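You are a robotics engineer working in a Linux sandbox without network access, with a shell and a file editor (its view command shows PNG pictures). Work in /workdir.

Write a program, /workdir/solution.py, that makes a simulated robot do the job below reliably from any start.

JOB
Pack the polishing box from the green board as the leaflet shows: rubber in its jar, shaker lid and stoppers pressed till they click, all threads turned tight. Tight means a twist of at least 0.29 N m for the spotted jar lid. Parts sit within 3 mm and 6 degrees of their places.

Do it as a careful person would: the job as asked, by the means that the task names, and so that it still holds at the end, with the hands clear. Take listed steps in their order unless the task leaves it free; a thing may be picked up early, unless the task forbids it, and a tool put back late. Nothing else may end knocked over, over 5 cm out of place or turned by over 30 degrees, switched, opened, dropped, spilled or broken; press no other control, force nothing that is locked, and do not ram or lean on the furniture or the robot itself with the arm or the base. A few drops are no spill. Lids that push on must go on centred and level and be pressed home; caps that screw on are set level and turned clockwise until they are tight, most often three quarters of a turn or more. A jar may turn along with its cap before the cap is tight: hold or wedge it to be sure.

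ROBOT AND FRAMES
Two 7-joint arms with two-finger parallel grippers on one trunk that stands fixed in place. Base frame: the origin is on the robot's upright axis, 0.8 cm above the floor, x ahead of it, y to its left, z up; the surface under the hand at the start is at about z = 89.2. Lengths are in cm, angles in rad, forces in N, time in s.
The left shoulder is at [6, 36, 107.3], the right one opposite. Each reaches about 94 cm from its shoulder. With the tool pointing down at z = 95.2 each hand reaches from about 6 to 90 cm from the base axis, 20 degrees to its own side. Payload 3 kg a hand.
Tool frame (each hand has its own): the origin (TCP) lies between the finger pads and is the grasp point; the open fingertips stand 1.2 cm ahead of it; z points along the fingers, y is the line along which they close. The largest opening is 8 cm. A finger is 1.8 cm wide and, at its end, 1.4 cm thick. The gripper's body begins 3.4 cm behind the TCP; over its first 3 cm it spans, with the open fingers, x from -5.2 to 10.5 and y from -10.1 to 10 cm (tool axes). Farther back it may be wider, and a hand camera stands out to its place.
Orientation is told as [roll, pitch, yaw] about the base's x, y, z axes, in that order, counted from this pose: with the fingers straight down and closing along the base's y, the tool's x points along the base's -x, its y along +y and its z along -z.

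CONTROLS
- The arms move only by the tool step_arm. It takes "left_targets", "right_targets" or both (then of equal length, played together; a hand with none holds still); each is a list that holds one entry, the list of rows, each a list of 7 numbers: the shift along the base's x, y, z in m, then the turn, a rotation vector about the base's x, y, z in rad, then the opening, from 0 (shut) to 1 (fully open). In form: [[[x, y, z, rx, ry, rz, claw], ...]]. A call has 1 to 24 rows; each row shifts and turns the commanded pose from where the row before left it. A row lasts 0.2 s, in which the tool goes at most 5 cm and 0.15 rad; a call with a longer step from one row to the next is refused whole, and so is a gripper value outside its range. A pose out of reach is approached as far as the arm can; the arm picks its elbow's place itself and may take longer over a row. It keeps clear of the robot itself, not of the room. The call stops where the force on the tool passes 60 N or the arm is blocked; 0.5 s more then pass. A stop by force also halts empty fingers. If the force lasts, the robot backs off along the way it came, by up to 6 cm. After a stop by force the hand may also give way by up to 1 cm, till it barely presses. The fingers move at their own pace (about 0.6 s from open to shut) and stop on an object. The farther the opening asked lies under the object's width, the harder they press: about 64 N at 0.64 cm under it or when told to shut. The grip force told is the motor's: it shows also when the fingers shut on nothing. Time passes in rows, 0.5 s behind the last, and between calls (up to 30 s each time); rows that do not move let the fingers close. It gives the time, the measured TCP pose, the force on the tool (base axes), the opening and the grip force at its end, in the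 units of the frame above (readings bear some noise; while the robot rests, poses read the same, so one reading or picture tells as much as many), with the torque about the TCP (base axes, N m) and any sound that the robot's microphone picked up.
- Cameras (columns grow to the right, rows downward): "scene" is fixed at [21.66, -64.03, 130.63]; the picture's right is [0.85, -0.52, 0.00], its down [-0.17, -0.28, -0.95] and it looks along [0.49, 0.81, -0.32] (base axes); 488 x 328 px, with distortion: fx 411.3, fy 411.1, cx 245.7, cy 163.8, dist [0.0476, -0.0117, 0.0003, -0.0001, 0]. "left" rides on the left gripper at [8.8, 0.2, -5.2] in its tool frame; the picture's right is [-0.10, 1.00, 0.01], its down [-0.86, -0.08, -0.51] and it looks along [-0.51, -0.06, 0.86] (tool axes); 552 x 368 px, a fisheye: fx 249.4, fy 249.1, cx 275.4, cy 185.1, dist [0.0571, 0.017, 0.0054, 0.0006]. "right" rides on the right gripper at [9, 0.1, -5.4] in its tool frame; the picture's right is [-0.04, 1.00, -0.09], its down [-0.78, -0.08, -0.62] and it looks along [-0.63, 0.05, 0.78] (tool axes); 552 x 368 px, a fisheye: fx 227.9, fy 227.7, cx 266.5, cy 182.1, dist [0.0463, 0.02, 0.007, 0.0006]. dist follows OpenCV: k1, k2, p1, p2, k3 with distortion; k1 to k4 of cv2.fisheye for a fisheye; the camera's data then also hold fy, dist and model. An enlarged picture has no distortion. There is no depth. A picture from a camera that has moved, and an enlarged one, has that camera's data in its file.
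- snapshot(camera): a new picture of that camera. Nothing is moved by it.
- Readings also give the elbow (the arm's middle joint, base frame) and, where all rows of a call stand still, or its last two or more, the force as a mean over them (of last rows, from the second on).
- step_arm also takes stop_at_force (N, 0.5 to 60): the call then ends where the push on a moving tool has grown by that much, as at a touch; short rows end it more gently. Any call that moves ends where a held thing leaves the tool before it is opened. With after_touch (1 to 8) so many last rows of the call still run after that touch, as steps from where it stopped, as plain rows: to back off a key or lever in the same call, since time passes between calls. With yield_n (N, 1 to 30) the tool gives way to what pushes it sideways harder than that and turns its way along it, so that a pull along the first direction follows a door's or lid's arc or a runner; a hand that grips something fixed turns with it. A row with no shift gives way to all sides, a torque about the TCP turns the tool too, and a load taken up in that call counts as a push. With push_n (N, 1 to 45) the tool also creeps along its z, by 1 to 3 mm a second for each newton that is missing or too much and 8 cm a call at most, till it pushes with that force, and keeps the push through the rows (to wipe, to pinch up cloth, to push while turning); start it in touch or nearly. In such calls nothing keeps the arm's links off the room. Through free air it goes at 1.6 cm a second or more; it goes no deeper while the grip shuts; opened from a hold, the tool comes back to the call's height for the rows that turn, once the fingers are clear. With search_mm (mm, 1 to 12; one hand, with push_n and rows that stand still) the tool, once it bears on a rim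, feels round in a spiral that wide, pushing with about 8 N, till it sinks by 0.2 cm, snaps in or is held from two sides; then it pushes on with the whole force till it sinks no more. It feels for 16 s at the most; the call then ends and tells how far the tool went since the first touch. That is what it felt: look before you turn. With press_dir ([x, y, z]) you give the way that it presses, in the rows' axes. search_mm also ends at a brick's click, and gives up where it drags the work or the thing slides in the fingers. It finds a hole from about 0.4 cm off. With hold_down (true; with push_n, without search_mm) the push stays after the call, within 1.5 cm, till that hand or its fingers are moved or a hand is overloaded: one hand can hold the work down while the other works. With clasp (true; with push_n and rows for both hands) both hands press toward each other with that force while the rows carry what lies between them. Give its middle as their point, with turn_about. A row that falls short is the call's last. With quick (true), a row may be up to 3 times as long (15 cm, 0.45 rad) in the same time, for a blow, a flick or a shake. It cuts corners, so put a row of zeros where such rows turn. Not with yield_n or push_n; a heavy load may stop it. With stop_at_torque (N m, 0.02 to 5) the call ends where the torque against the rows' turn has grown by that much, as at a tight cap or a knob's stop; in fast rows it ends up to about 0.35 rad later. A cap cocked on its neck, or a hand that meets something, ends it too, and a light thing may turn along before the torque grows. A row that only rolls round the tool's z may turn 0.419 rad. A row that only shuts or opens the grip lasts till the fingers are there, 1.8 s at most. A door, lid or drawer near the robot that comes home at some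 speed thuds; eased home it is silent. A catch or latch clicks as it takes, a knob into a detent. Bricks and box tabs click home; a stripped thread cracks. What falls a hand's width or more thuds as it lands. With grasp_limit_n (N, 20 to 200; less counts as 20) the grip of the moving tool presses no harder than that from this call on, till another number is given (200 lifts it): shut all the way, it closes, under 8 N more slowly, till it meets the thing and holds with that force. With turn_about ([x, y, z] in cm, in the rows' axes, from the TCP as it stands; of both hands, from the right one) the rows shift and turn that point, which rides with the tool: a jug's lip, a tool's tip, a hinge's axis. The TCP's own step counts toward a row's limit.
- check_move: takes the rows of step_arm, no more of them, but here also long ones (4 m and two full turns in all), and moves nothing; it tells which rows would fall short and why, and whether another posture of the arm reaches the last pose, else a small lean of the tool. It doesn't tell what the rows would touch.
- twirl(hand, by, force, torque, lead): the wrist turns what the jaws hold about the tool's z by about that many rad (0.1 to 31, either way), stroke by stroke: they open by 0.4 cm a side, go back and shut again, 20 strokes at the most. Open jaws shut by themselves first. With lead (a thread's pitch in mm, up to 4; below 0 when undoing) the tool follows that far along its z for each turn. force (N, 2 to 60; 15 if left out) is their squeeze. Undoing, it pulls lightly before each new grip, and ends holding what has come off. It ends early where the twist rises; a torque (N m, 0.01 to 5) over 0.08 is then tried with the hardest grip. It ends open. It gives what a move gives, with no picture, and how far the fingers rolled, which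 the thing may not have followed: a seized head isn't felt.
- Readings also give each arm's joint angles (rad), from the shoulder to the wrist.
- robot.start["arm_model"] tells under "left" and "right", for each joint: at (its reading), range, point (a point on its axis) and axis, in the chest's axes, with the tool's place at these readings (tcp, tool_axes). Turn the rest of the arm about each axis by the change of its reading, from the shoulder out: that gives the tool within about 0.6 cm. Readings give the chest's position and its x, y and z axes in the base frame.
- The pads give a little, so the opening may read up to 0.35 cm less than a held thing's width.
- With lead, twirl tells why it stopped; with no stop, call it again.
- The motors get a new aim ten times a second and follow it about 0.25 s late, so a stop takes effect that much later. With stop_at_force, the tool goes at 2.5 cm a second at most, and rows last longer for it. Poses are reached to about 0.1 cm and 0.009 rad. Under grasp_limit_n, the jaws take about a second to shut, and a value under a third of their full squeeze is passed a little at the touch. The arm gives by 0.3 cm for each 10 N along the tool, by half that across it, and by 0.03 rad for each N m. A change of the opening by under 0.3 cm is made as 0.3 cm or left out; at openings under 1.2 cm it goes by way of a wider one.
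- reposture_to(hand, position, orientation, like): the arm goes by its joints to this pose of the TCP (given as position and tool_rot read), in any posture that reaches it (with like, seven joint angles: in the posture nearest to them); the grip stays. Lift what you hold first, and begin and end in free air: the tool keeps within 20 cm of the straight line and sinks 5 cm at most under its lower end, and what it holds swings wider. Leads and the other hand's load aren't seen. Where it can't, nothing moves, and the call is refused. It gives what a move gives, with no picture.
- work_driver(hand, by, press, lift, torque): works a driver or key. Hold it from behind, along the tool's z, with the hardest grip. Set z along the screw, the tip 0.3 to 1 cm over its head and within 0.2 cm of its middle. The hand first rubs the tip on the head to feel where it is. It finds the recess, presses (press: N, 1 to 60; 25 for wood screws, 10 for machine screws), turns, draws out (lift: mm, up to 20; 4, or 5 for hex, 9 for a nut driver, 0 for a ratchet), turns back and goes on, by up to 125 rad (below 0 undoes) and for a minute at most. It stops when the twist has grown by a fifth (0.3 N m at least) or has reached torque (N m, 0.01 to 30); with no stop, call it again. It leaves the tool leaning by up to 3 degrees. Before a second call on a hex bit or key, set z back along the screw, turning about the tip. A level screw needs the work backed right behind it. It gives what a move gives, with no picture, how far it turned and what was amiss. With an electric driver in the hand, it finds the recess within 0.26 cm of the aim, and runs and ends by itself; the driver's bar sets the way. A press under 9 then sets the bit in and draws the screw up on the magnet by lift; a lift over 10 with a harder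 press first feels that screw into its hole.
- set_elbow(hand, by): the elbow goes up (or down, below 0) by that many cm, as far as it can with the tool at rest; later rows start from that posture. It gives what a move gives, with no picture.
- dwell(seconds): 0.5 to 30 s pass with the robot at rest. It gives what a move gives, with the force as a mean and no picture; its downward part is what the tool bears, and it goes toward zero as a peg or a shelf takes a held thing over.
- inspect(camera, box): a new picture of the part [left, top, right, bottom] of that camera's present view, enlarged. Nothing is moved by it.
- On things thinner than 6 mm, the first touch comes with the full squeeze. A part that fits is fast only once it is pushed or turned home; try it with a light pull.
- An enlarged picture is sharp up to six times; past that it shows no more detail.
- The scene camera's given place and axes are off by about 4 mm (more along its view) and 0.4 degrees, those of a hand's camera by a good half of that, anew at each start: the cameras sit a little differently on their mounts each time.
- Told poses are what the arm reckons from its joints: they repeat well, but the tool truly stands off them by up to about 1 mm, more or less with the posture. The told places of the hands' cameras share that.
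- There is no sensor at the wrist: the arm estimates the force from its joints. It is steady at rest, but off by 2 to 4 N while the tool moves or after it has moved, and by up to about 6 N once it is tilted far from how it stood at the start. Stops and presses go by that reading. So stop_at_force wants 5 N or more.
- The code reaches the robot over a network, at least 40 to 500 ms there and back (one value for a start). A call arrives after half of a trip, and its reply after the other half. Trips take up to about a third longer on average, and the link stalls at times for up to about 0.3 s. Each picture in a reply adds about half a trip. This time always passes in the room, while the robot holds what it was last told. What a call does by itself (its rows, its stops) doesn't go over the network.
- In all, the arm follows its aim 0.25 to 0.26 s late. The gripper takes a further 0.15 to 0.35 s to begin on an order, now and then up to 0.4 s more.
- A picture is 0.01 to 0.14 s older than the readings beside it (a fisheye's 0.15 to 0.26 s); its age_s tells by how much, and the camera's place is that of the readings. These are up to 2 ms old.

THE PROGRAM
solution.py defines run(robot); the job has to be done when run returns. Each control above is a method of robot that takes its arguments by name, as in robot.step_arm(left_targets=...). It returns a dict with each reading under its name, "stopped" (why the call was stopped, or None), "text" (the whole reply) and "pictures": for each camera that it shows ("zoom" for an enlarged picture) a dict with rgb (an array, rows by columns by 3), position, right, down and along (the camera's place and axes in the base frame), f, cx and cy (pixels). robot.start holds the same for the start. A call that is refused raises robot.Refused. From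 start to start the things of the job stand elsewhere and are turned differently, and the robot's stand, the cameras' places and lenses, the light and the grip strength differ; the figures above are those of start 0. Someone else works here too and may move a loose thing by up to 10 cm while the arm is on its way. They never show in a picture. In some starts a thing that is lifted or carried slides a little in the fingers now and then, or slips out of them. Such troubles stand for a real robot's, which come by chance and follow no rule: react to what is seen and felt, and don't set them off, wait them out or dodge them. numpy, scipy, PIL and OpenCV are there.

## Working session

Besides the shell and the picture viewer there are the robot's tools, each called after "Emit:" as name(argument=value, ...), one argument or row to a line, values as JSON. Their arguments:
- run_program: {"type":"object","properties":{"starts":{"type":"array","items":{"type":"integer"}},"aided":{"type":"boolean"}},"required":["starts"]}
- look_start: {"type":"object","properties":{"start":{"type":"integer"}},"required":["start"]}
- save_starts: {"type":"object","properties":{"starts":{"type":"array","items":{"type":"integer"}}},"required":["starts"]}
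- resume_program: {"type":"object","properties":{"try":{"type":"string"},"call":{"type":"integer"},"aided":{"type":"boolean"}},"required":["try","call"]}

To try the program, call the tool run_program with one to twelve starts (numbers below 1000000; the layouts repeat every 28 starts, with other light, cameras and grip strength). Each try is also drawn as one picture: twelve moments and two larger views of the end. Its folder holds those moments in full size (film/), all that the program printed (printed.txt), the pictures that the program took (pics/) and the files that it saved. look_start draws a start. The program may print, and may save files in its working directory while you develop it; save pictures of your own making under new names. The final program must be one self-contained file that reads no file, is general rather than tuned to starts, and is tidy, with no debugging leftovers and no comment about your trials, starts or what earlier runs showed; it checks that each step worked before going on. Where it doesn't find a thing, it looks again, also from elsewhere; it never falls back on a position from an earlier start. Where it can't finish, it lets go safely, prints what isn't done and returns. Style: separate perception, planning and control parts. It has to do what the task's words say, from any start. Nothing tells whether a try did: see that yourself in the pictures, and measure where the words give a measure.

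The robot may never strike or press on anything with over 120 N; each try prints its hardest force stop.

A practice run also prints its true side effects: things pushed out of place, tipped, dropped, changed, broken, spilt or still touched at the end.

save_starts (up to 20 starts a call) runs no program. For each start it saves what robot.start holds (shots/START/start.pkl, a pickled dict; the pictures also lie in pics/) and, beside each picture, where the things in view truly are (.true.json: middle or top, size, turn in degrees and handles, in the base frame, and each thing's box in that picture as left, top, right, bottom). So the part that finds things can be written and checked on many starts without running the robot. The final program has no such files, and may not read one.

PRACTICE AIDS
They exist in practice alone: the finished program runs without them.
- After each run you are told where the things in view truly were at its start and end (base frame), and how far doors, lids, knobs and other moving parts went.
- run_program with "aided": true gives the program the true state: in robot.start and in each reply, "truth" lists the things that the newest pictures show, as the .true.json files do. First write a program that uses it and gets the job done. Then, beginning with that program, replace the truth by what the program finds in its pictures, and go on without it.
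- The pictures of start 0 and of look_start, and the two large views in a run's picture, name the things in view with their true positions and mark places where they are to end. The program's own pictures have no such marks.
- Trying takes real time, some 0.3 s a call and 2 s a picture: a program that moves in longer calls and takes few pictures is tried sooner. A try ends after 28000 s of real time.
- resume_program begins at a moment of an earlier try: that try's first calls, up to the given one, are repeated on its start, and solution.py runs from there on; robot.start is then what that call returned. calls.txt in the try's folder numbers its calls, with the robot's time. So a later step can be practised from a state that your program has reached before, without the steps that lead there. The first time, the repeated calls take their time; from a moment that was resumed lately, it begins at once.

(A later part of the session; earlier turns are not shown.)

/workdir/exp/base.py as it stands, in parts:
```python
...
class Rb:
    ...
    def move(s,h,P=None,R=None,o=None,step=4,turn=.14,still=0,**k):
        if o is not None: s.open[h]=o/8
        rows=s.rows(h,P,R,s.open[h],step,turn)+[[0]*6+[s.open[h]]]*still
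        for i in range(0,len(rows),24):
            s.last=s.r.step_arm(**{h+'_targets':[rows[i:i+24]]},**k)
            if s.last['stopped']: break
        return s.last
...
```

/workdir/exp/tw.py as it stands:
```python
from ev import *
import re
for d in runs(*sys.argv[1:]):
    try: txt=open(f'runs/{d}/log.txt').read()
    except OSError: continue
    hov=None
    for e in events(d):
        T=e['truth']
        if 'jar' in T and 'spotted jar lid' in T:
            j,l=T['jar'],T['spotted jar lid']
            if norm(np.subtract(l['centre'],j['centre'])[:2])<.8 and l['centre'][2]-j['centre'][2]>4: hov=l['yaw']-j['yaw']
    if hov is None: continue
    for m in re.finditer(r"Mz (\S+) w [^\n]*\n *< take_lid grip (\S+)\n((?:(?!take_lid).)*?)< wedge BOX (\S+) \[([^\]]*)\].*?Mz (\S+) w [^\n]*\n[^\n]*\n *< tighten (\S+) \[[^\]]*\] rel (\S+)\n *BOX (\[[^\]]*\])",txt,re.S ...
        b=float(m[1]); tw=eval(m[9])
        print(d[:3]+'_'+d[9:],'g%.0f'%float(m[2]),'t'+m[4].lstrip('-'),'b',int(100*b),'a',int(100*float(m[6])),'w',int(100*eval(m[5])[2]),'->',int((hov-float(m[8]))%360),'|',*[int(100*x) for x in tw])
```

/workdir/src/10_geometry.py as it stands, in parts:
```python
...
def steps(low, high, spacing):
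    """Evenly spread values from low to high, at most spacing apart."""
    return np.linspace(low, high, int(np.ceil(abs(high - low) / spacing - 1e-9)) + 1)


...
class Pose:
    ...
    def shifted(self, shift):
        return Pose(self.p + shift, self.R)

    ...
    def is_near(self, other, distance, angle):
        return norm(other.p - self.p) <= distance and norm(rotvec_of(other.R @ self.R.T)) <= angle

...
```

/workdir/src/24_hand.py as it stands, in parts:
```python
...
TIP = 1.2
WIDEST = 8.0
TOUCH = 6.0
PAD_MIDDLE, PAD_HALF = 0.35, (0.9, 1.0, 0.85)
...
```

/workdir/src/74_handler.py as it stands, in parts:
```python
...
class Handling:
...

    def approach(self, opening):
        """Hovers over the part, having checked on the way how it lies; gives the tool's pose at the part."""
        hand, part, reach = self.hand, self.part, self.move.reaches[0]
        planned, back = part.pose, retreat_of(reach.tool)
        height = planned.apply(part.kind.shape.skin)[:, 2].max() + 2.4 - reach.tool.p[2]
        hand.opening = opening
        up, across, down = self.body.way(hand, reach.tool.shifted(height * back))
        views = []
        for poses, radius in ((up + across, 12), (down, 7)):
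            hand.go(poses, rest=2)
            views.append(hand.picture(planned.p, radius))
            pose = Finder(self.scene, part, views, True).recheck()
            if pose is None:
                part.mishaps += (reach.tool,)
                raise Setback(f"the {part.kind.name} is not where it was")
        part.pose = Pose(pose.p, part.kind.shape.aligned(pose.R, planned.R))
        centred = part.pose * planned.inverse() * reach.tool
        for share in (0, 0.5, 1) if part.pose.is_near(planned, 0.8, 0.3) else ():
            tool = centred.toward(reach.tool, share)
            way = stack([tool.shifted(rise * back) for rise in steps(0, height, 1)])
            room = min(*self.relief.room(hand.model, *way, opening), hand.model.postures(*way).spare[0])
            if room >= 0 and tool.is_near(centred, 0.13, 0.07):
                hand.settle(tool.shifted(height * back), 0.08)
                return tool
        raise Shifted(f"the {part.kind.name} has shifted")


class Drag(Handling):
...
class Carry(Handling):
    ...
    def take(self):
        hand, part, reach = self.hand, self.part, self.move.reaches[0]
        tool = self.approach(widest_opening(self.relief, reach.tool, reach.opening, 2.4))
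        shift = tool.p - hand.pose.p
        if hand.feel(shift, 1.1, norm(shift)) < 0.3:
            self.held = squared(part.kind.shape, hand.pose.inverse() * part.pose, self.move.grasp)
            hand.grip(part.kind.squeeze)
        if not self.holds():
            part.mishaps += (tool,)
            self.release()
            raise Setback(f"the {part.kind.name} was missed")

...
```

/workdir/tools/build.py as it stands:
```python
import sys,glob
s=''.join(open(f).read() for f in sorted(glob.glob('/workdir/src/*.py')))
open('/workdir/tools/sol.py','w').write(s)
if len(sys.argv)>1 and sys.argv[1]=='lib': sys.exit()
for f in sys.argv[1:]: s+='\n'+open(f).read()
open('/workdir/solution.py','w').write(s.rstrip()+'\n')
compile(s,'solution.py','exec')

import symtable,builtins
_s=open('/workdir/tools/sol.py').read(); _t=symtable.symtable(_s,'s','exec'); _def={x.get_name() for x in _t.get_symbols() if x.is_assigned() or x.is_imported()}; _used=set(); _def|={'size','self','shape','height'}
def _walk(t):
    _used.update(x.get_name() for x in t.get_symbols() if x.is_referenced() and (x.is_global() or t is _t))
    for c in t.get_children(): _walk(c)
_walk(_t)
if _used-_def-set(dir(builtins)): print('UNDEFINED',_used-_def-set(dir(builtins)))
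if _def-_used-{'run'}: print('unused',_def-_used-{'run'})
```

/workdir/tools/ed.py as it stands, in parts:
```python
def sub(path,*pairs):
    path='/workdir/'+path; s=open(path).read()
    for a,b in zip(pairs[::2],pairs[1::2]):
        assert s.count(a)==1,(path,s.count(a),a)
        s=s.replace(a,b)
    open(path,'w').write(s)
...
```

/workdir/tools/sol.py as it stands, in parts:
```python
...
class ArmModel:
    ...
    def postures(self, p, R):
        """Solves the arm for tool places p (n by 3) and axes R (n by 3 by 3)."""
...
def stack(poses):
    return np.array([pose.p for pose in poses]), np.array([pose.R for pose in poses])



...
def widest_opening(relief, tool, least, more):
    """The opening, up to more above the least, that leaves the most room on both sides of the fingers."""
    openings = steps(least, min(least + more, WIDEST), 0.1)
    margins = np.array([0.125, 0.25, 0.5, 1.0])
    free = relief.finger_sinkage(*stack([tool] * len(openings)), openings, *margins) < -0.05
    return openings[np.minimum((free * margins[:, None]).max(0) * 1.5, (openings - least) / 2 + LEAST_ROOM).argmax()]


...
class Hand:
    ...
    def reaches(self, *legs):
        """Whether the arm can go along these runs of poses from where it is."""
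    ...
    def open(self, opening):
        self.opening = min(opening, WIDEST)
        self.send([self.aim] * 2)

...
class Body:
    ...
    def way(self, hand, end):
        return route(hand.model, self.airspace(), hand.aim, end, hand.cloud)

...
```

```bash
cd /workdir && grep -n "def steps" -A4 src/10_geometry.py; grep -n "Reach(" src/*.py | cut -c1-190; grep -n "def drags" -A26 src/58_plan.py | cut -c1-170; cat > /tmp/e.py <<'EOF'
from ed import *
sub('src/74_handler.py',
'''    def approach(self, opening):
        """Hovers over the part, having checked on the way how it lies; gives the tool's pose at the part."""
''','''    def approach(self, more):
        """Hovers over the part, having checked on the way how it lies; gives the tool's pose at the part.

        The jaws open by up to more beyond the planned opening.
        """
''',
'''        hand.opening = opening
        up, across, down = self.body.way(hand, reach.tool.shifted(height * back))''',
'''        hand.opening = widest_opening(self.relief, reach.tool, reach.opening, more)
        up, across, down = self.body.way(hand, reach.tool.shifted(height * back))''',
'''            way = stack([tool.shifted(rise * back) for rise in steps(0, height, 1)])
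            room = min(*self.relief.room(hand.model, *way, opening), hand.model.postures(*way).spare[0])
            if room >= 0 and tool.is_near(centred, 0.13, 0.07):
''','''            way = stack([tool.shifted(rise * back) for rise in steps(0, height, 1)])
            best = widest_opening(self.relief, tool, reach.opening, more)
            opening = best if best < hand.opening - JAW_STEP else hand.opening
            room = min(*self.relief.room(hand.model, *way, opening), hand.model.postures(*way).spare[0])
            if room >= 0 and tool.is_near(centred, 0.13, 0.07):
                if opening < hand.opening:
                    hand.open(opening)
''',
'''        tool = self.approach(widest_opening(self.relief, reach.tool, reach.opening, 2.4))''',
'''        tool = self.approach(2.4)''',
'''        hand, part, reach = self.hand, self.part, self.move.reaches[0]
        tool = self.approach(2.4)''','''        hand, part = self.hand, self.part
        tool = self.approach(2.4)''')
sub('src/24_hand.py','WIDEST = 8.0\n','WIDEST, JAW_STEP = 8.0, 0.3\n')
EOF
./py /tmp/e.py; ./py tools/build.py exp/log.py; sed -n 1,60p src/74_handler.py | grep -n "opening"
```

```text
51:def steps(low, high, spacing):
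52-    """Evenly spread values from low to high, at most spacing apart."""
53-    return np.linspace(low, high, int(np.ceil(abs(high - low) / spacing - 1e-9)) + 1)
54-
55-
src/58_plan.py:60:        return Reach(self.hand, Pose(self.p[at], self.R[at]), self.opening[at], self.hindered[at])
src/58_plan.py:256:                        reaches = [Reach(hand, tool, 0.0, hindered.any()) for tool in (start, end)]
245:    def drags(self, inset):
246-        """Moves that slide the part under the shut fingertips to where it is easier to take, best first."""
247-        hand = min(self.arms, key=lambda name: norm(self.part.pose.p - self.arms[name].shoulder))
248-        starts, moves = self.touches(hand, self.part.pose, inset)[:8], []
249-        for pick, seat in self.slides[:6] if starts else []:
250-            ends = self.touches(hand, seat.pose, inset)
251-            for start in starts:
252-                for end in sorted(ends, key=lambda end: -np.sum(end.R * start.R))[:4]:
253-                    p, R = stack([start.toward(end, share) for share in steps(0, 1, 0.1)])
254-                    costs, hindered = self.rate(self.arms[hand], p, R, np.zeros(len(R)))
255-                    if start.is_near(end, np.inf, 0.5):
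256-                        reaches = [Reach(hand, tool, 0.0, hindered.any()) for tool in (start, end)]
257-                        moves.append(Move(self.part, None, seat, reaches, costs.max() + pick))
258-        return cheapest_first(move for move in moves if move.cost < BLOCKED)
259-
260-    @cached_property
261-    def slides(self):
262-        """The seats that the part can slide to and where it is easier to take, each after its cost; best first."""
263-        pose, present, slides = self.part.pose, min(BLOCKED, *(pick.cost.min() for pick in self.picks)), []
264-        skin = pose.apply(self.part.kind.shape.skin[::7])
265-        outward = unit((skin - pose.p) * [1, 1, 0])
266-        for heading, length in grid(np.arange(36) * np.pi / 18, (2, 3.5, 6)):
267-            way = steps(0, length, 0.5)[1:, None] * level(heading)
268-            seat = self.seat_at(pose.shifted(way[-1]))
269-            grazes = [self.relief.depth(swept, 0).max() > 0.2 or np.ptp(self.scene.ground(swept)) > 0.05
270-                      for swept in (skin + margin * outward + way[:, None] for margin in (-0.3, 0, 0.3))]
271-            if not grazes[0]:
21:            if self.relief.room(hand.model, *stack(way), reach.opening).min() < LEAST_ROOM:
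33:        The jaws open by up to more beyond the planned opening.
38:        hand.opening = widest_opening(self.relief, reach.tool, reach.opening, more)
53:            best = widest_opening(self.relief, tool, reach.opening, more)
54:            opening = best if best < hand.opening - JAW_STEP else hand.opening
55:            room = min(*self.relief.room(hand.model, *way, opening), hand.model.postures(*way).spare[0])
57:                if opening < hand.opening:
58:                    hand.open(opening)
```

Emit:
run_program(
  starts=[166,156,174,169,99,106,170,175,176,177],
  aided=true,
)

```text
start 166: the program ran to its end; ended at 941 s after 508 calls; force stops 0; side effects: none; picture: runs/048_start166/film.png
truly, at the start (base frame, cm): stone polish bottle middle [45.5, -10.9, 95.4], turned 102.0 degrees; stone spirit bottle middle [68.6, -9.7, 95.4], turned 171.0 degrees; stone oil bottle middle [57.9, -14.4, 95.4], turned 27.0 degrees; small rubber jar middle [75.1, 30.4, 93.9], turned 11.0 degrees; small polishing rubber middle [86.0, 38.0, 92.0], turned -30.0 degrees; pumice shaker middle [65.8, 46.7, 91.5], turned -152.0 degrees; short polish brush middle [60.7, 40.2, 96.8], turned -104.0 degrees; shellac stick middle [56.8, -5.3, 91.1], turned 51.0 degrees; small cork block middle [70.8, -15.0, 92.7], turned -27.0 degrees; cork stopper middle [47.6, 7.8, 90.4], turned 136.0 degrees; cork stopper middle [49.3, 2.1, 91.6], turned 94.0 degrees; cork stopper middle [42.5, -3.2, 90.4], turned 1.0 degrees; spotted jar lid middle [64.2, 31.6, 91.2], turned 142.0 degrees; shaker lid middle [80.1, 35.4, 91.0], turned -94.0 degrees; fitted polishing box middle [63.8, 13.4, 93.0], turned -103.0 degrees; baize work board middle [64.0,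 13.4, 91.2], turned -103.0 degrees
truly, at the end (base frame, cm): stone polish bottle middle [69.7, 19.7, 96.6], turned 139.0 degrees; stone spirit bottle middle [68.2, 12.7, 96.6], turned 79.0 degrees; stone oil bottle middle [66.6, 6.1, 96.6], turned 44.0 degrees; small rubber jar middle [61.5, 21.1, 96.1], turned -40.0 degrees; small polishing rubber middle [61.5, 20.9, 95.8], turned 179.0 degrees; pumice shaker middle [59.6, 14.3, 95.3], turned 135.0 degrees; short polish brush middle [66.1, 2.2, 97.9], turned -173.0 degrees; shellac stick middle [61.8, 3.1, 95.1], turned 77.0 degrees; small cork block middle [57.8, 7.2, 95.1], turned 77.0 degrees; cork stopper middle [68.2, 12.7, 101.6], turned 43.0 degrees; cork stopper middle [69.7, 19.7, 101.6], turned 53.0 degrees; cork stopper middle [66.6, 6.1, 101.6], turned 16.0 degrees; spotted jar lid middle [61.5, 21.1, 99.1], turned -129.0 degrees; shaker lid middle [59.6, 14.3, 97.3], turned -167.0 degrees
The box is packed.

start 156: the program ran to its end; ended at 1198 s after 637 calls; force stops 0; side effects: none; picture: runs/048_start156/film.png
truly, at the start (base frame, cm): stone polish bottle middle [58.2, -37.0, 97.0], turned -39.0 degrees; stone spirit bottle middle [52.5, -45.5, 97.0], turned -152.0 degrees; stone oil bottle middle [49.9, -41.4, 97.0], turned 37.0 degrees; small rubber jar middle [76.6, -9.1, 95.5], turned 63.0 degrees; small polishing rubber middle [71.1, 13.1, 93.6], turned 19.0 degrees; pumice shaker middle [68.2, 2.4, 94.3], turned -122.0 degrees; short polish brush middle [66.7, 7.2, 98.4], turned 30.0 degrees; shellac stick middle [50.2, -32.9, 92.7], turned 95.0 degrees; small cork block middle [40.5, -39.4, 94.3], turned 147.0 degrees; cork stopper middle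 [38.8, -30.0, 92.0], turned 91.0 degrees; cork stopper middle [44.5, -32.0, 93.6], turned 82.0 degrees; cork stopper middle [41.6, -21.5, 92.0], turned -68.0 degrees; spotted jar lid middle [90.5, -1.2, 91.6], turned 101.0 degrees; shaker lid middle [76.1, 3.4, 92.6], turned -128.0 degrees; fitted polishing box middle [61.8, -19.4, 94.6], turned -119.0 degrees; baize work board middle [61.9, -19.5, 92.8], turned -119.0 degrees
truly, at the end (base frame, cm): stone polish bottle middle [69.3, -14.8, 98.2], turned -19.0 degrees; stone spirit bottle middle [65.8, -21.1, 98.2], turned -121.0 degrees; stone oil bottle middle [62.5, -27.0, 98.2], turned 57.0 degrees; small rubber jar middle [62.0, -11.4, 97.7], turned 6.0 degrees; small polishing rubber middle [61.7, -11.6, 97.4], turned 171.0 degrees; pumice shaker middle [58.1, -17.1, 96.9], turned -151.0 degrees; short polish brush middle [60.9, -30.6, 99.5], turned 0.0 degrees; shellac stick middle [57.0, -28.6, 96.7], turned -30.0 degrees; small cork block middle [54.3, -23.6, 96.7], turned -119.0 degrees; cork stopper middle [65.8, -21.1, 103.2], turned 113.0 degrees; cork stopper middle [69.3, -14.8, 103.2], turned 91.0 degrees; cork stopper middle [62.5, -27.0, 103.2], turned 167.0 degrees; spotted jar lid middle [62.0, -11.4, 100.7], turned 32.0 degrees; shaker lid middle [58.1, -17.1, 98.9], turned -67.0 degrees
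The box is packed.

start 174: the program ran to its end; ended at 1128 s after 581 calls; force stops 0; side effects: none; picture: runs/048_start174/film.png
truly, at the start (base frame, cm): stone polish bottle middle [81.8, -8.7, 96.5], turned 169.0 degrees; stone spirit bottle middle [75.7, -16.7, 96.5], turned -85.0 degrees; stone oil bottle middle [75.1, -10.2, 96.5], turned -111.0 degrees; small rubber jar middle [88.5, 23.1, 95.0], turned -93.0 degrees; small polishing rubber middle [76.2, 25.3, 94.3], turned -169.0 degrees; pumice shaker middle [70.5, 30.8, 93.8], turned -128.0 degrees; short polish brush middle [71.6, 36.0, 97.9], turned 3.0 degrees; shellac stick middle [66.7, -7.4, 92.2], turned 143.0 degrees; small cork block middle [70.6, -18.9, 93.8], turned 150.0 degrees; cork stopper middle [56.0, -13.7, 91.5], turned 111.0 degrees; cork stopper middle [59.2, 4.1, 91.5], turned -172.0 degrees; cork stopper middle [60.5, -18.9, 91.5], turned -121.0 degrees; spotted jar lid middle [83.1, 34.3, 92.3], turned -145.0 degrees; shaker lid middle [83.7, 46.9, 90.9], turned -127.0 degrees; fitted polishing box middle [75.1, 9.3, 94.1], turned -102.0 degrees; baize work board middle [75.3, 9.2, 92.3], turned -102.0 degrees
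truly, at the end (base frame, cm): stone polish bottle middle [81.0, 16.0, 97.7], turned 107.0 degrees; stone spirit bottle middle [79.6, 8.8, 97.7], turned -166.0 degrees; stone oil bottle middle [78.2, 2.4, 97.7], turned 16.0 degrees; small rubber jar middle [72.9, 17.1, 97.2], turned -102.0 degrees; small polishing rubber middle [73.0, 16.9, 96.9], turned 142.0 degrees; pumice shaker middle [71.1, 10.3, 96.4], turned -132.0 degrees; short polish brush middle [77.7, -1.7, 99.0], turned -109.0 degrees; shellac stick middle [73.4, -0.7, 96.2], turned -12.0 degrees; small cork block middle [69.3, 3.1, 96.2], turned -101.0 degrees; cork stopper middle [79.6, 8.8, 102.7], turned -81.0 degrees; cork stopper middle [81.0, 16.0, 102.7], turned 176.0 degrees; cork stopper middle [78.2, 2.4, 102.7], turned -53.0 degrees; spotted jar lid middle [72.9, 17.1, 100.2], turned 136.0 degrees; shaker lid middle [71.1, 10.3, 98.4], turned 132.0 degrees
The box is packed.

start 169: the program ran to its end; ended at 1175 s after 651 calls; force stops 0; side effects: none; picture: runs/048_start169/film.png
truly, at the start (base frame, cm): stone polish bottle middle [54.2, -23.7, 95.1], turned -66.0 degrees; stone spirit bottle middle [62.1, -23.9, 95.1], turned -31.0 degrees; stone oil bottle middle [59.6, -19.3, 95.1], turned -46.0 degrees; small rubber jar middle [76.5, 12.2, 93.6], turned -164.0 degrees; small polishing rubber middle [72.3, 33.1, 91.8], turned -25.0 degrees; pumice shaker middle [66.9, 16.4, 92.4], turned 35.0 degrees; short polish brush middle [65.6, 26.1, 96.5], turned -139.0 degrees; shellac stick middle [51.5, -14.6, 90.9], turned 103.0 degrees; small cork block middle [42.9, -3.8, 90.3], turned 96.0 degrees; cork stopper middle [42.0, -21.6, 91.3], turned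 85.0 degrees; cork stopper middle [44.2, -29.4, 90.1], turned 109.0 degrees; cork stopper middle [57.1, -34.2, 90.1], turned 175.0 degrees; spotted jar lid middle [80.9, 24.8, 90.5], turned -180.0 degrees; shaker lid middle [88.5, 16.8, 89.6], turned 16.0 degrees; fitted polishing box middle [63.4, -0.8, 92.7], turned -114.0 degrees; baize work board middle [63.6, -0.8, 90.9], turned -114.0 degrees
truly, at the end (base frame, cm): stone polish bottle middle [70.7, 4.6, 96.3], turned -90.0 degrees; stone spirit bottle middle [67.7, -2.1, 96.3], turned 15.0 degrees; stone oil bottle middle [65.0, -8.1, 96.3], turned -60.0 degrees; small rubber jar middle [63.0, 7.3, 95.8], turned 140.0 degrees; small polishing rubber middle [63.1, 7.4, 95.6], turned -48.0 degrees; pumice shaker middle [59.8, 1.2, 95.0], turned -179.0 degrees; short polish brush middle [63.8, -12.1, 97.6], turned 91.0 degrees; shellac stick middle [59.7, -10.3, 94.8], turned 156.0 degrees; small cork block middle [56.5, -5.6, 94.8], turned -114.0 degrees; cork stopper middle [70.7, 4.6, 101.4], turned 121.0 degrees; cork stopper middle [67.7, -2.1, 101.4], turned 154.0 degrees; cork stopper middle [65.0, -8.1, 101.4], turned 59.0 degrees; spotted jar lid middle [63.0, 7.3, 98.9], turned -15.0 degrees; shaker lid middle [59.8, 1.2, 97.1], turned -47.0 degrees
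The box is packed.

start 99: the program ran to its end; ended at 1272 s after 593 calls; force stops 0; side effects: none; picture: runs/048_start99/film.png
truly, at the start (base frame, cm): stone polish bottle middle [75.5, -6.1, 95.9], turned 136.0 degrees; stone spirit bottle middle [74.6, -13.3, 95.9], turned 16.0 degrees; stone oil bottle middle [70.1, -3.3, 95.9], turned -142.0 degrees; small rubber jar middle [90.2, 33.9, 94.4], turned 12.0 degrees; small polishing rubber middle [77.6, 42.5, 93.7], turned -58.0 degrees; pumice shaker middle [71.2, 32.7, 93.2], turned -123.0 degrees; short polish brush middle [72.7, 41.0, 97.3], turned -58.0 degrees; shellac stick middle [66.1, -4.8, 91.6], turned 134.0 degrees; small cork block middle [66.7, -18.2, 91.1], turned 13.0 degrees; cork stopper middle [57.0, -12.5, 90.9], turned 78.0 degrees; cork stopper middle [58.8, 6.4, 92.1], turned 67.0 degrees; cork stopper middle [54.5, -1.0, 90.9], turned -177.0 degrees; spotted jar lid middle [82.5, 35.1, 91.7], turned -86.0 degrees; shaker lid middle [98.7, 38.6, 90.3], turned -6.0 degrees; fitted polishing box middle [74.1, 14.1, 93.5], turned -106.0 degrees; baize work board middle [74.3, 14.0, 91.7], turned -106.0 degrees
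truly, at the end (base frame, cm): stone polish bottle middle [80.6, 20.4, 97.1], turned -180.0 degrees; stone spirit bottle middle [78.6, 13.3, 97.1], turned 150.0 degrees; stone oil bottle middle [76.7, 6.8, 97.1], turned -93.0 degrees; small rubber jar middle [72.6, 22.0, 96.6], turned 42.0 degrees; small polishing rubber middle [72.8, 22.0, 96.3], turned -123.0 degrees; pumice shaker middle [70.3, 15.5, 95.8], turned -149.0 degrees; short polish brush middle [76.0, 2.8, 98.4], turned 98.0 degrees; shellac stick middle [71.8, 4.2, 95.6], turned -16.0 degrees; small cork block middle [67.9, 8.3, 95.6], turned -106.0 degrees; cork stopper middle [76.7, 6.8, 102.1], turned 21.0 degrees; cork stopper middle [80.6, 20.4, 102.1], turned 71.0 degrees; cork stopper middle [78.6, 13.3, 102.1], turned 46.0 degrees; spotted jar lid middle [72.6, 22.0, 99.6], turned -155.0 degrees; shaker lid middle [70.3, 15.5, 97.8], turned 25.0 degrees
The box is packed.

start 106: the program ran to its end; ended at 2153 s after 1074 calls; force stops 0; side effects: none; picture: runs/048_start106/film.png
truly, at the start (base frame, cm): stone polish bottle middle [73.6, -15.8, 96.3], turned -1.0 degrees; stone spirit bottle middle [68.6, -27.0, 96.3], turned 120.0 degrees; stone oil bottle middle [43.1, -9.0, 91.9], turned -106.0 degrees; small rubber jar middle [78.9, 18.5, 94.8], turned 118.0 degrees; small polishing rubber middle [72.6, 27.6, 94.1], turned -26.0 degrees; pumice shaker middle [66.5, 22.2, 93.6], turned -151.0 degrees; short polish brush middle [67.3, 29.5, 97.7], turned -111.0 degrees; shellac stick middle [58.4, -15.5, 92.0], turned 140.0 degrees; small cork block middle [59.2, -24.6, 93.6], turned -95.0 degrees; cork stopper middle [45.7, -22.0, 91.3], turned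 57.0 degrees; cork stopper middle [50.9, -25.4, 91.2], turned -25.0 degrees; cork stopper middle [53.3, -3.9, 92.5], turned -32.0 degrees; spotted jar lid middle [91.5, 30.2, 90.9], turned -89.0 degrees; shaker lid middle [78.4, 39.9, 90.7], turned -66.0 degrees; fitted polishing box middle [68.1, 2.6, 93.9], turned -107.0 degrees; baize work board middle [68.3, 2.5, 92.1], turned -107.0 degrees
truly, at the end (base frame, cm): stone polish bottle middle [74.7, 7.9, 97.5], turned -91.0 degrees; stone spirit bottle middle [72.6, 0.9, 97.5], turned 33.0 degrees; stone oil bottle middle [70.6, -5.5, 97.5], turned -133.0 degrees; small rubber jar middle [66.7, 9.7, 97.0], turned -80.0 degrees; small polishing rubber middle [66.6, 9.7, 96.7], turned 99.0 degrees; pumice shaker middle [64.3, 3.2, 96.2], turned 165.0 degrees; short polish brush middle [70.1, -9.5, 98.8], turned -71.0 degrees; shellac stick middle [65.6, -8.1, 96.0], turned 73.0 degrees; small cork block middle [62.0, -3.9, 96.0], turned -107.0 degrees; cork stopper middle [72.6, 0.9, 102.5], turned 130.0 degrees; cork stopper middle [70.6, -5.5, 102.5], turned 68.0 degrees; cork stopper middle [74.7, 7.9, 102.5], turned -79.0 degrees; spotted jar lid middle [66.7, 9.7, 100.0], turned 84.0 degrees; shaker lid middle [64.3, 3.2, 98.2], turned 179.0 degrees
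The box is packed.

start 170: the program ran to its end; ended at 818 s after 470 calls; force stops 0; side effects: none; picture: runs/048_start170/film.png
truly, at the start (base frame, cm): stone polish bottle middle [69.3, -22.0, 95.5], turned 177.0 degrees; stone spirit bottle middle [65.9, -29.1, 95.5], turned -49.0 degrees; stone oil bottle middle [61.7, -18.7, 95.5], turned -52.0 degrees; small rubber jar middle [67.9, 34.5, 92.8], turned -18.0 degrees; small polishing rubber middle [63.6, 23.0, 93.4], turned 85.0 degrees; pumice shaker middle [68.4, 15.3, 92.8], turned 127.0 degrees; short polish brush middle [59.1, 29.3, 96.8], turned -38.0 degrees; shellac stick middle [55.9, -17.2, 91.3], turned 128.0 degrees; small cork block middle [49.7, -29.3, 92.4], turned -121.0 degrees; cork stopper middle [55.4, -25.6, 91.7], turned 69.0 degrees; cork stopper middle [45.8, -14.1, 90.5], turned -105.0 degrees; cork stopper middle [48.5, -5.0, 90.5], turned -42.0 degrees; spotted jar lid middle [72.0, 24.1, 91.3], turned -118.0 degrees; shaker lid middle [82.7, 26.5, 90.6], turned -98.0 degrees; fitted polishing box middle [63.6, -0.1, 93.1], turned -100.0 degrees; baize work board middle [63.8, -0.1, 91.3], turned -100.0 degrees
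truly, at the end (base frame, cm): stone polish bottle middle [69.4, 6.6, 96.7], turned 97.0 degrees; stone spirit bottle middle [68.0, -0.6, 96.7], turned -20.0 degrees; stone oil bottle middle [66.8, -7.0, 96.7], turned -43.0 degrees; small rubber jar middle [61.2, 7.5, 96.2], turned -102.0 degrees; small polishing rubber middle [61.2, 7.7, 96.0], turned 43.0 degrees; pumice shaker middle [59.6, 1.0, 95.4], turned 137.0 degrees; short polish brush middle [66.5, -11.0, 98.0], turned 11.0 degrees; shellac stick middle [62.2, -10.3, 95.2], turned 170.0 degrees; small cork block middle [58.0, -6.4, 95.2], turned -100.0 degrees; cork stopper middle [69.4, 6.6, 101.8], turned 108.0 degrees; cork stopper middle [66.8, -7.0, 101.8], turned 131.0 degrees; cork stopper middle [68.0, -0.6, 101.8], turned -151.0 degrees; spotted jar lid middle [61.2, 7.5, 99.3], turned -83.0 degrees; shaker lid middle [59.6, 1.0, 97.5], turned 179.0 degrees
The box is packed.

start 175: the program ran to its end; ended at 1137 s after 530 calls; force stops 0; side effects: none; picture: runs/048_start175/film.png
truly, at the start (base frame, cm): stone polish bottle middle [55.3, -16.9, 95.7], turned 70.0 degrees; stone spirit bottle middle [63.6, -18.0, 95.7], turned -29.0 degrees; stone oil bottle middle [62.0, -8.2, 95.7], turned 2.0 degrees; small rubber jar middle [59.0, 41.9, 93.0], turned 73.0 degrees; small polishing rubber middle [63.7, 26.0, 93.5], turned 67.0 degrees; pumice shaker middle [76.4, 38.4, 91.8], turned 24.0 degrees; short polish brush middle [57.3, 34.9, 97.1], turned -86.0 degrees; shellac stick middle [54.9, -6.8, 91.4], turned 70.0 degrees; small cork block middle [44.8, -3.7, 92.5], turned 5.0 degrees; cork stopper middle [39.2, -16.4, 90.6], turned 80.0 degrees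; cork stopper middle [46.4, 1.8, 90.7], turned 110.0 degrees; cork stopper middle [40.1, -8.5, 90.7], turned -125.0 degrees; spotted jar lid middle [68.7, 39.8, 90.3], turned 121.0 degrees; shaker lid middle [57.6, 27.7, 91.3], turned 13.0 degrees; fitted polishing box middle [61.7, 8.2, 93.3], turned -100.0 degrees; baize work board middle [61.9, 8.2, 91.5], turned -100.0 degrees
truly, at the end (base frame, cm): stone polish bottle middle [67.4, 15.2, 96.9], turned 100.0 degrees; stone spirit bottle middle [66.2, 7.8, 96.9], turned 101.0 degrees; stone oil bottle middle [65.0, 1.4, 96.9], turned 5.0 degrees; small rubber jar middle [59.3, 15.9, 96.4], turned -35.0 degrees; small polishing rubber middle [59.4, 16.0, 96.1], turned 25.0 degrees; pumice shaker middle [57.6, 9.1, 95.6], turned 9.0 degrees; short polish brush middle [64.8, -2.7, 98.2], turned -166.0 degrees; shellac stick middle [60.4, -2.0, 95.4], turned 170.0 degrees; small cork block middle [56.3, 1.9, 95.4], turned 80.0 degrees; cork stopper middle [66.2, 7.8, 101.9], turned -50.0 degrees; cork stopper middle [67.4, 15.2, 101.9], turned -10.0 degrees; cork stopper middle [65.0, 1.4, 101.9], turned -46.0 degrees; spotted jar lid middle [59.3, 15.9, 99.4], turned -118.0 degrees; shaker lid middle [57.6, 9.1, 97.6], turned -4.0 degrees
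The box is packed.

start 176: the program ran to its end; ended at 5011 s after 2622 calls; force stops 0; side effects: none; picture: runs/048_start176/film.png
truly, at the start (base frame, cm): stone polish bottle middle [67.2, -15.0, 95.9], turned 127.0 degrees; stone spirit bottle middle [66.6, -25.9, 95.9], turned 118.0 degrees; stone oil bottle middle [47.5, -18.6, 95.9], turned -129.0 degrees; small rubber jar middle [71.9, 26.8, 94.4], turned -76.0 degrees; small polishing rubber middle [88.7, 29.9, 92.5], turned -57.0 degrees; pumice shaker middle [64.3, 21.9, 93.2], turned -23.0 degrees; short polish brush middle [65.1, 32.5, 97.3], turned -55.0 degrees; shellac stick middle [55.7, -12.8, 91.7], turned 114.0 degrees; small cork block middle [57.1, -21.0, 93.2], turned 98.0 degrees; cork stopper middle [60.3, -15.5, 92.1], turned 180.0 degrees; cork stopper middle [40.6, -18.3, 90.9], turned 162.0 degrees; cork stopper middle [45.0, -7.5, 90.9], turned -35.0 degrees; spotted jar lid middle [73.4, 35.7, 91.1], turned -42.0 degrees; shaker lid middle [80.1, 26.1, 91.6], turned -36.0 degrees; fitted polishing box middle [64.6, 5.5, 93.5], turned -110.0 degrees; baize work board middle [64.8, 5.4, 91.7], turned -110.0 degrees
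truly, at the end (base frame, cm): stone polish bottle middle [67.2, -15.0, 95.9], turned 127.0 degrees; stone spirit bottle middle [66.6, -25.9, 95.9], turned 118.0 degrees; stone oil bottle middle [47.5, -18.6, 95.9], turned -129.0 degrees; small rubber jar middle [63.6, 13.5, 96.6], turned -106.0 degrees; small polishing rubber middle [88.7, 29.9, 92.5], turned -57.0 degrees; pumice shaker middle [64.3, 21.9, 93.2], turned -23.0 degrees; short polish brush middle [65.1, 32.5, 97.3], turned -55.0 degrees; shellac stick middle [55.7, -12.8, 91.7], turned 112.0 degrees; small cork block middle [57.1, -21.0, 93.2], turned 98.0 degrees; cork stopper middle [60.3, -15.5, 92.1], turned 180.0 degrees; cork stopper middle [40.6, -18.3, 90.9], turned 162.0 degrees; cork stopper middle [45.0, -7.5, 90.9], turned -35.0 degrees; spotted jar lid middle [73.4, 35.7, 91.1], turned -42.0 degrees; shaker lid middle [80.1, 26.1, 91.6], turned -36.0 degrees
Stuck: no way was found to fetch the rubber.
Stuck: no way was found to fetch the rubber.
Stuck: no way was found to fetch the rubber.
Not done: rubber, spotted jar lid, shaker, shaker lid, shell

start 177: the program ran to its end; ended at 1501 s after 725 calls; force stops 0; side effects: none; picture: runs/048_start177/film.png
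truly, at the start (base frame, cm): stone polish bottle middle [59.1, -39.1, 97.1], turned 117.0 degrees; stone spirit bottle middle [53.7, -48.7, 97.1], turned 54.0 degrees; stone oil bottle middle [50.5, -37.7, 97.1], turned 101.0 degrees; small rubber jar middle [73.2, -6.2, 95.6], turned 44.0 degrees; small polishing rubber middle [69.1, 4.3, 94.9], turned -60.0 degrees; pumice shaker middle [59.3, 0.4, 94.4], turned -100.0 degrees; short polish brush middle [62.4, 6.2, 98.5], turned -94.0 degrees; shellac stick middle [45.4, -33.5, 92.8], turned 129.0 degrees; small cork block middle [43.1, -48.0, 93.9], turned 27.0 degrees; cork stopper middle [34.7, -22.1, 92.1], turned 129.0 degrees; cork stopper middle [33.9, -30.8, 92.0], turned 78.0 degrees; cork stopper middle [32.7, -39.5, 93.3], turned -95.0 degrees; spotted jar lid middle [77.1, 2.6, 92.7], turned 45.0 degrees; shaker lid middle [88.4, -0.8, 91.5], turned 11.0 degrees; leaflet middle [79.3, -34.0, 104.2], turned -118.0 degrees; fitted polishing box middle [57.4, -20.4, 94.7], turned -120.0 degrees
truly, at the end (base frame, cm): stone polish bottle middle [65.2, -15.8, 98.3], turned 145.0 degrees; stone spirit bottle middle [61.5, -22.1, 98.3], turned 85.0 degrees; stone oil bottle middle [58.2, -28.0, 98.3], turned 112.0 degrees; small rubber jar middle [57.7, -12.3, 97.8], turned -28.0 degrees; small polishing rubber middle [57.7, -12.5, 97.5], turned 173.0 degrees; pumice shaker middle [53.9, -17.9, 97.0], turned -173.0 degrees; short polish brush middle [62.4, 6.2, 98.5], turned -94.0 degrees; shellac stick middle [52.7, -29.4, 96.8], turned 151.0 degrees; small cork block middle [50.0, -24.4, 96.8], turned 60.0 degrees; cork stopper middle [61.5, -22.1, 103.3], turned 53.0 degrees; cork stopper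 middle [65.2, -15.8, 103.3], turned 78.0 degrees; cork stopper middle [71.8, -24.3, 92.0], turned -166.0 degrees; spotted jar lid middle [57.7, -12.3, 100.8], turned 79.0 degrees; shaker lid middle [53.9, -17.9, 99.0], turned 85.0 degrees
Stuck: no way was found to fetch the stopper.
Stuck: no way was found to fetch the stopper.
Stuck: no way was found to fetch the stopper.
Not done: stopper of the oil bottle, brush
```

```bash
cd /workdir; ./py tools/sm.py 048 | cut -c1-900; ./py exp/tw.py 048; grep -n "> run\|PRINT" runs/048_start176/log.txt | cut -c1-200 | head -14;  grep -n "> run stopper\|PRINT\|left the tool" runs/048_start177/log.txt | cut -c1-260
```

```text
== 048_start106
 doubt polish bottle;. | 86 rubber l[0,0] !rubber is not where it was. | 104 rubber l[10,0,23,-68] rest | 137 rubber l[22,-68]? | 165 lid l[36,38] !spotted jar lid was missed. | 187 lid l[-21,-23] g34 0.0 0.35 0.0 0.53 !spotted jar lid did not get tight. 0.15 0.5 0.48 | . | 665 lid l[-8,-8]s | 698 stick r[8,8,45,-45] rest | 732 stick r[45,-45]ss F2.35ss F2.05ss?? | 788 polish r[0,0] rest SLIP !polish bottle slipped out. | 813 stick r[-30,60]? | . | . | . | . | . | . | 982 stopper r[-23,68] SLIP !stopper slipped out. | . | 1031 brush l[-7,-8]?? !The box is packed. | END 1074 2153.0 cpu 196.369573
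== 048_start156
 doubt stopper;. | . | 134 lid r[40,40] rest LEANT LEANT | 162 lid r[38,37] g35 0.65 | . | . | 315 stick r[0,0,45,-45] rest | . | . | . | . | . | . | . | 493 stopper l[45,-23,45,-45] rest | 532 stopper l[0,0,23,-68] rest | 569 stopper r[23,-68]s | 603 brush r[0,0] !The box is packed. | END 637 1198.2 cpu 184.7323607
== 048_start166
. | . | 91 lid l[0,0] g49 1.07 | . | . | 224 stick r[7,8,45,-45] rest | 258 stick r[45,-45]s | . | . | . | . | . | . | 420 stopper r[45,-23,-23,68] rest | . | 478 brush l[7,8] !The box is packed. | END 508 941.2 cpu 119.14300189
== 048_start169
. | . | 98 lid l[11,23] g40 1.05 | . | . | 238 polish r[7,8] rest | 272 oil r[7,8] rest | 305 stick r[14,15,45,-45] rest | . | 353 block r[-22,68,0,0] rest | . | . | . | . | 461 stopper l[0,0]s | 498 stopper r[45,-23,30,-60] rest | . | 556 stopper r[45,-23,-23,68] rest | . | 614 brush l[8,8] !The box is packed. | END 651 1175.4 cpu 165.6976603
== 048_start170
. | . | 89 lid l[0,0] g29 0.7 | . | . | 233 stick l[9,8,45,-45] rest | . | . | . | . | . | . | . | . | 441 brush l[-7,-8] !The box is packed. | END 470 817.5 cpu 112.26423481
== 048_start174
 doubt brush;. | . | 104 lid l[0,0] g61 0.15 0.86 | . | 248 lid l[8,8] !shaker lid is not where it was. | 267 lid l[-8,-7]s | 302 stick l[-4,0,45,-45] rest | . | 350 oil r[0,0] rest | 378 block l[23,22]? | . | . | . | . | . | . | 546 brush l[22,23] !The box is packed. | END 581 1127.7 cpu 129.1430693
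== 048_start175
 doubt brush;. | . | 104 lid l[8,8] g44 0.94 | . | 213 lid l[0,0]s | 247 stick r[0,0,53,-37] rest | . | . | . | . | . | . | . | 441 stopper l[45,-23,23,-68] rest | . | 499 brush l[7,8] !The box is packed. | END 530 1136.6 cpu 132.5267319
== 048_start176
 doubt spotted jar lid; doubt jar; doubt brush; doubt rubber; doubt stopper;. | 308 rubber l[-22,68] !rubber is not where it was. !Stuck: no way was found to fetch rubber. | 1158 rubber l[-16,-15] !rubber is not where it was. !Stuck: no way was found to fetch rubber. | 2168 rubber l[-22,68] !rubber is not where it was. !Stuck: no way was found to fetch rubber. !Not done: rubber, spotted jar lid, shaker, shaker lid, | END 2622 5010.7 cpu 1395.18158
== 048_start177
. | . | 95 lid l[11,30] g39 0.46 1.16 | . | 254 lid l[34,37]s | 284 spirit r[7,8] rest | 316 oil r[7,8] rest | . | . | . | . | . | 440 stopper l[-7,-7]s?? | . | 509 stopper l[45,-23,23,-68] rest | 544 stopper r[23,-68] !Stuck: no way was found to fetch stopper. !Stuck: no way was found to fetch stopper. !Stuck: no way was found to fetch stopper. !Not done: stopper of oil bottle, brush | END 725 1500.8 cpu 297.7715821
== 048_start99
 doubt shaker;. | . | 103 lid l[0,0] g33 0.6 | . | 219 brush l[-45,45] rest | 246 lid l[43,32] rest | . | 296 spirit r[0,0] rest | 327 polish r[7,8] rest | . | 381 block r[-23,68,0,0] rest | . | . | . | . | . | . | . | 562 brush l[-22,68] !The box is packed. | END 593 1271.7 cpu 189.2344437
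048_106 g35 t17 b -9 a -13 w -11 -> 252 | -3 5
048_106 g35 t17 b 2 a -6 w 2 -> 271 | 20 3 8 32 15 17 17 18 19 32 32 10 5 -15 0 -5 0 4 15 18 28 23
048_106 g35 t17 b -6 a -3 w -14 -> 271 | -9
048_106 g35 t17 b -4 a -23 w -18 -> 272 | -2 22 6 4 11 1 12 7 19 39 20 11 28 35 14 -1 8 4 6 9 7 6
048_106 g35 t18 b 7 a -1 w -17 -> 271 | -3 18 -6 -9 -9 3 8 9 -1 16 16 -9 3 2 -2 -13 -2 4 14 -2 -3 14
048_106 g36 t17 b -13 a -5 w 1 -> 272 | 20 26 18 6 15 8 -4 -7 -17 -6 4 19 41 41 31 10 1 -7 4 8 6 3
048_106 g35 t17 b -11 a 4 w 17 -> 271 | 45 25 20 30 18 31 16 22 14 -2 1 3 -9 -8 4 22 -4 21 24 17 4 8
048_156 g35 t18 b 12 a -12 w 18 -> 270 | 18 36 48 32 20 28 40 51 46 54 44 46 43 54 56 55 49 56 65 50 26 36
048_166 g50 t14 b 10 a 4 w 16 -> 270 | 24 32 38 43 46 54 51 51 47 112
048_169 g41 t16 b 10 a 12 w 0 -> 270 | 25 32 36 38 42 42 27 35 36 37 115
048_170 g30 t17 b -19 a -5 w 6 -> 270 | 34 24 28 27 28 35 33 39 26 40 31 25 9 12 14 10 21 28 26 41 47 57
048_174 g62 t5 b -8 a 0 w -32 -> 254 | -15 -21 -6 -19 -15 -25 -5 -15 -17 -9 -16 4 5 -4 -12 -10 11 5 7 -9 -18 2
048_174 g62 t11 b 0 a -8 w 4 -> 271 | 5 14 8 12 8 12 7 48 78 81
048_175 g44 t17 b -1 a -12 w 20 -> 271 | 20 26 25 28 24 36 40 40 28 66 65 87
048_177 g40 t13 b -4 a 8 w 14 -> 269 | 8 14 32 47 43 35 28 48 35 33 24 20 38 30 14 28 39 32 20 18 23 9
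048_177 g40 t15 b 13 a 11 w 20 -> 270 | 92 128
048_99 g34 t17 b 14 a 5 w 0 -> 270 | 21 38 28 21 22 22 31 46 41 34 56 44 46 52 42 50 59 43 69 36 56 45
229: > run jar: [71.92, 26.69, 94.43] tilt 0 err [0.02, -0.11, 0.03] true tilt 0 left leans [8, 8] w 5.0 at [0.05, 0.0, 3.55] cost 0.9 to [63.62, 13.51, 96.66] SEAT
332: > run rubber: [41.85, -35.16, 91.51] tilt 90 err [-46.85, -65.06, -0.99] true tilt 0 left leans [-22, 68] w 2.76 at [0.32, 0.0, 2.23] cost 6.0 to [63.62, 13.51, 96.29] SEAT
338: PRINT Looking again: the rubber is not where it was.
655:PRINT Stuck: no way was found to fetch the rubber.
1090: > run rubber: [80.95, 8.05, 92.1] tilt 12 err [-7.75, -21.85, -0.4] true tilt 0 left leans [-16, -15] w 2.76 at [-0.09, 0.0, 2.44] cost 4.5 to [63.57, 13.49, 96.29] SEAT
1095: PRINT Looking again: the rubber is not where it was.
1507:PRINT Stuck: no way was found to fetch the rubber.
1620: > run rubber: [41.88, -35.2, 91.51] tilt 90 err [-46.82, -65.1, -0.99] true tilt 0 left leans [-22, 68] w 2.76 at [0.32, 0.0, 2.23] cost 7.5 to [63.57, 13.49, 96.29] SEAT
1626: PRINT Looking again: the rubber is not where it was.
1953:PRINT Stuck: no way was found to fetch the rubber.
1957:PRINT Not done: rubber, spotted jar lid, shaker, shaker lid,
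588: > run stopper: [32.57, -39.54, 93.31] tilt 0 err [-0.13, -0.04, 0.01] true tilt 0 left leans [-7, -7] w 2.1 at [-0.05, 0.0, 1.3] cost 1.5 to [65.07, -15.76, 103.53] SEAT
635: > run stopper: [33.94, -30.81, 92.05] tilt 90 err [0.04, -0.01, 0.05] true tilt 92 left leans [23, -68] w 2.1 at [-0.72, 0.0, 1.33] cost 3.5 to [65.07, -15.78, 103.53] SEAT
679: > run stopper: [34.65, -22.03, 92.11] tilt 180 err [-0.05, 0.07, 0.01] true tilt 180 left leans [45, -23, 23, -68] w 2.1 at [-0.25, 0.0, -0.6] cost 7.0 to [34.39, -22.26, 92.37] rest
721: > run stopper: [33.87, -22.76, 92.03] tilt 90 err [-0.03, 0.04, 0.03] true tilt 92 right leans [23, -68] w 2.1 at [-0.72, 0.0, 1.33] cost 3.2 to [61.45, -22.12, 103.53] SEAT
784:PRINT Stuck: no way was found to fetch the stopper.
841:PRINT Stuck: no way was found to fetch the stopper.
898:PRINT Stuck: no way was found to fetch the stopper.
900:PRINT Not done: stopper of the oil bottle, brush
```

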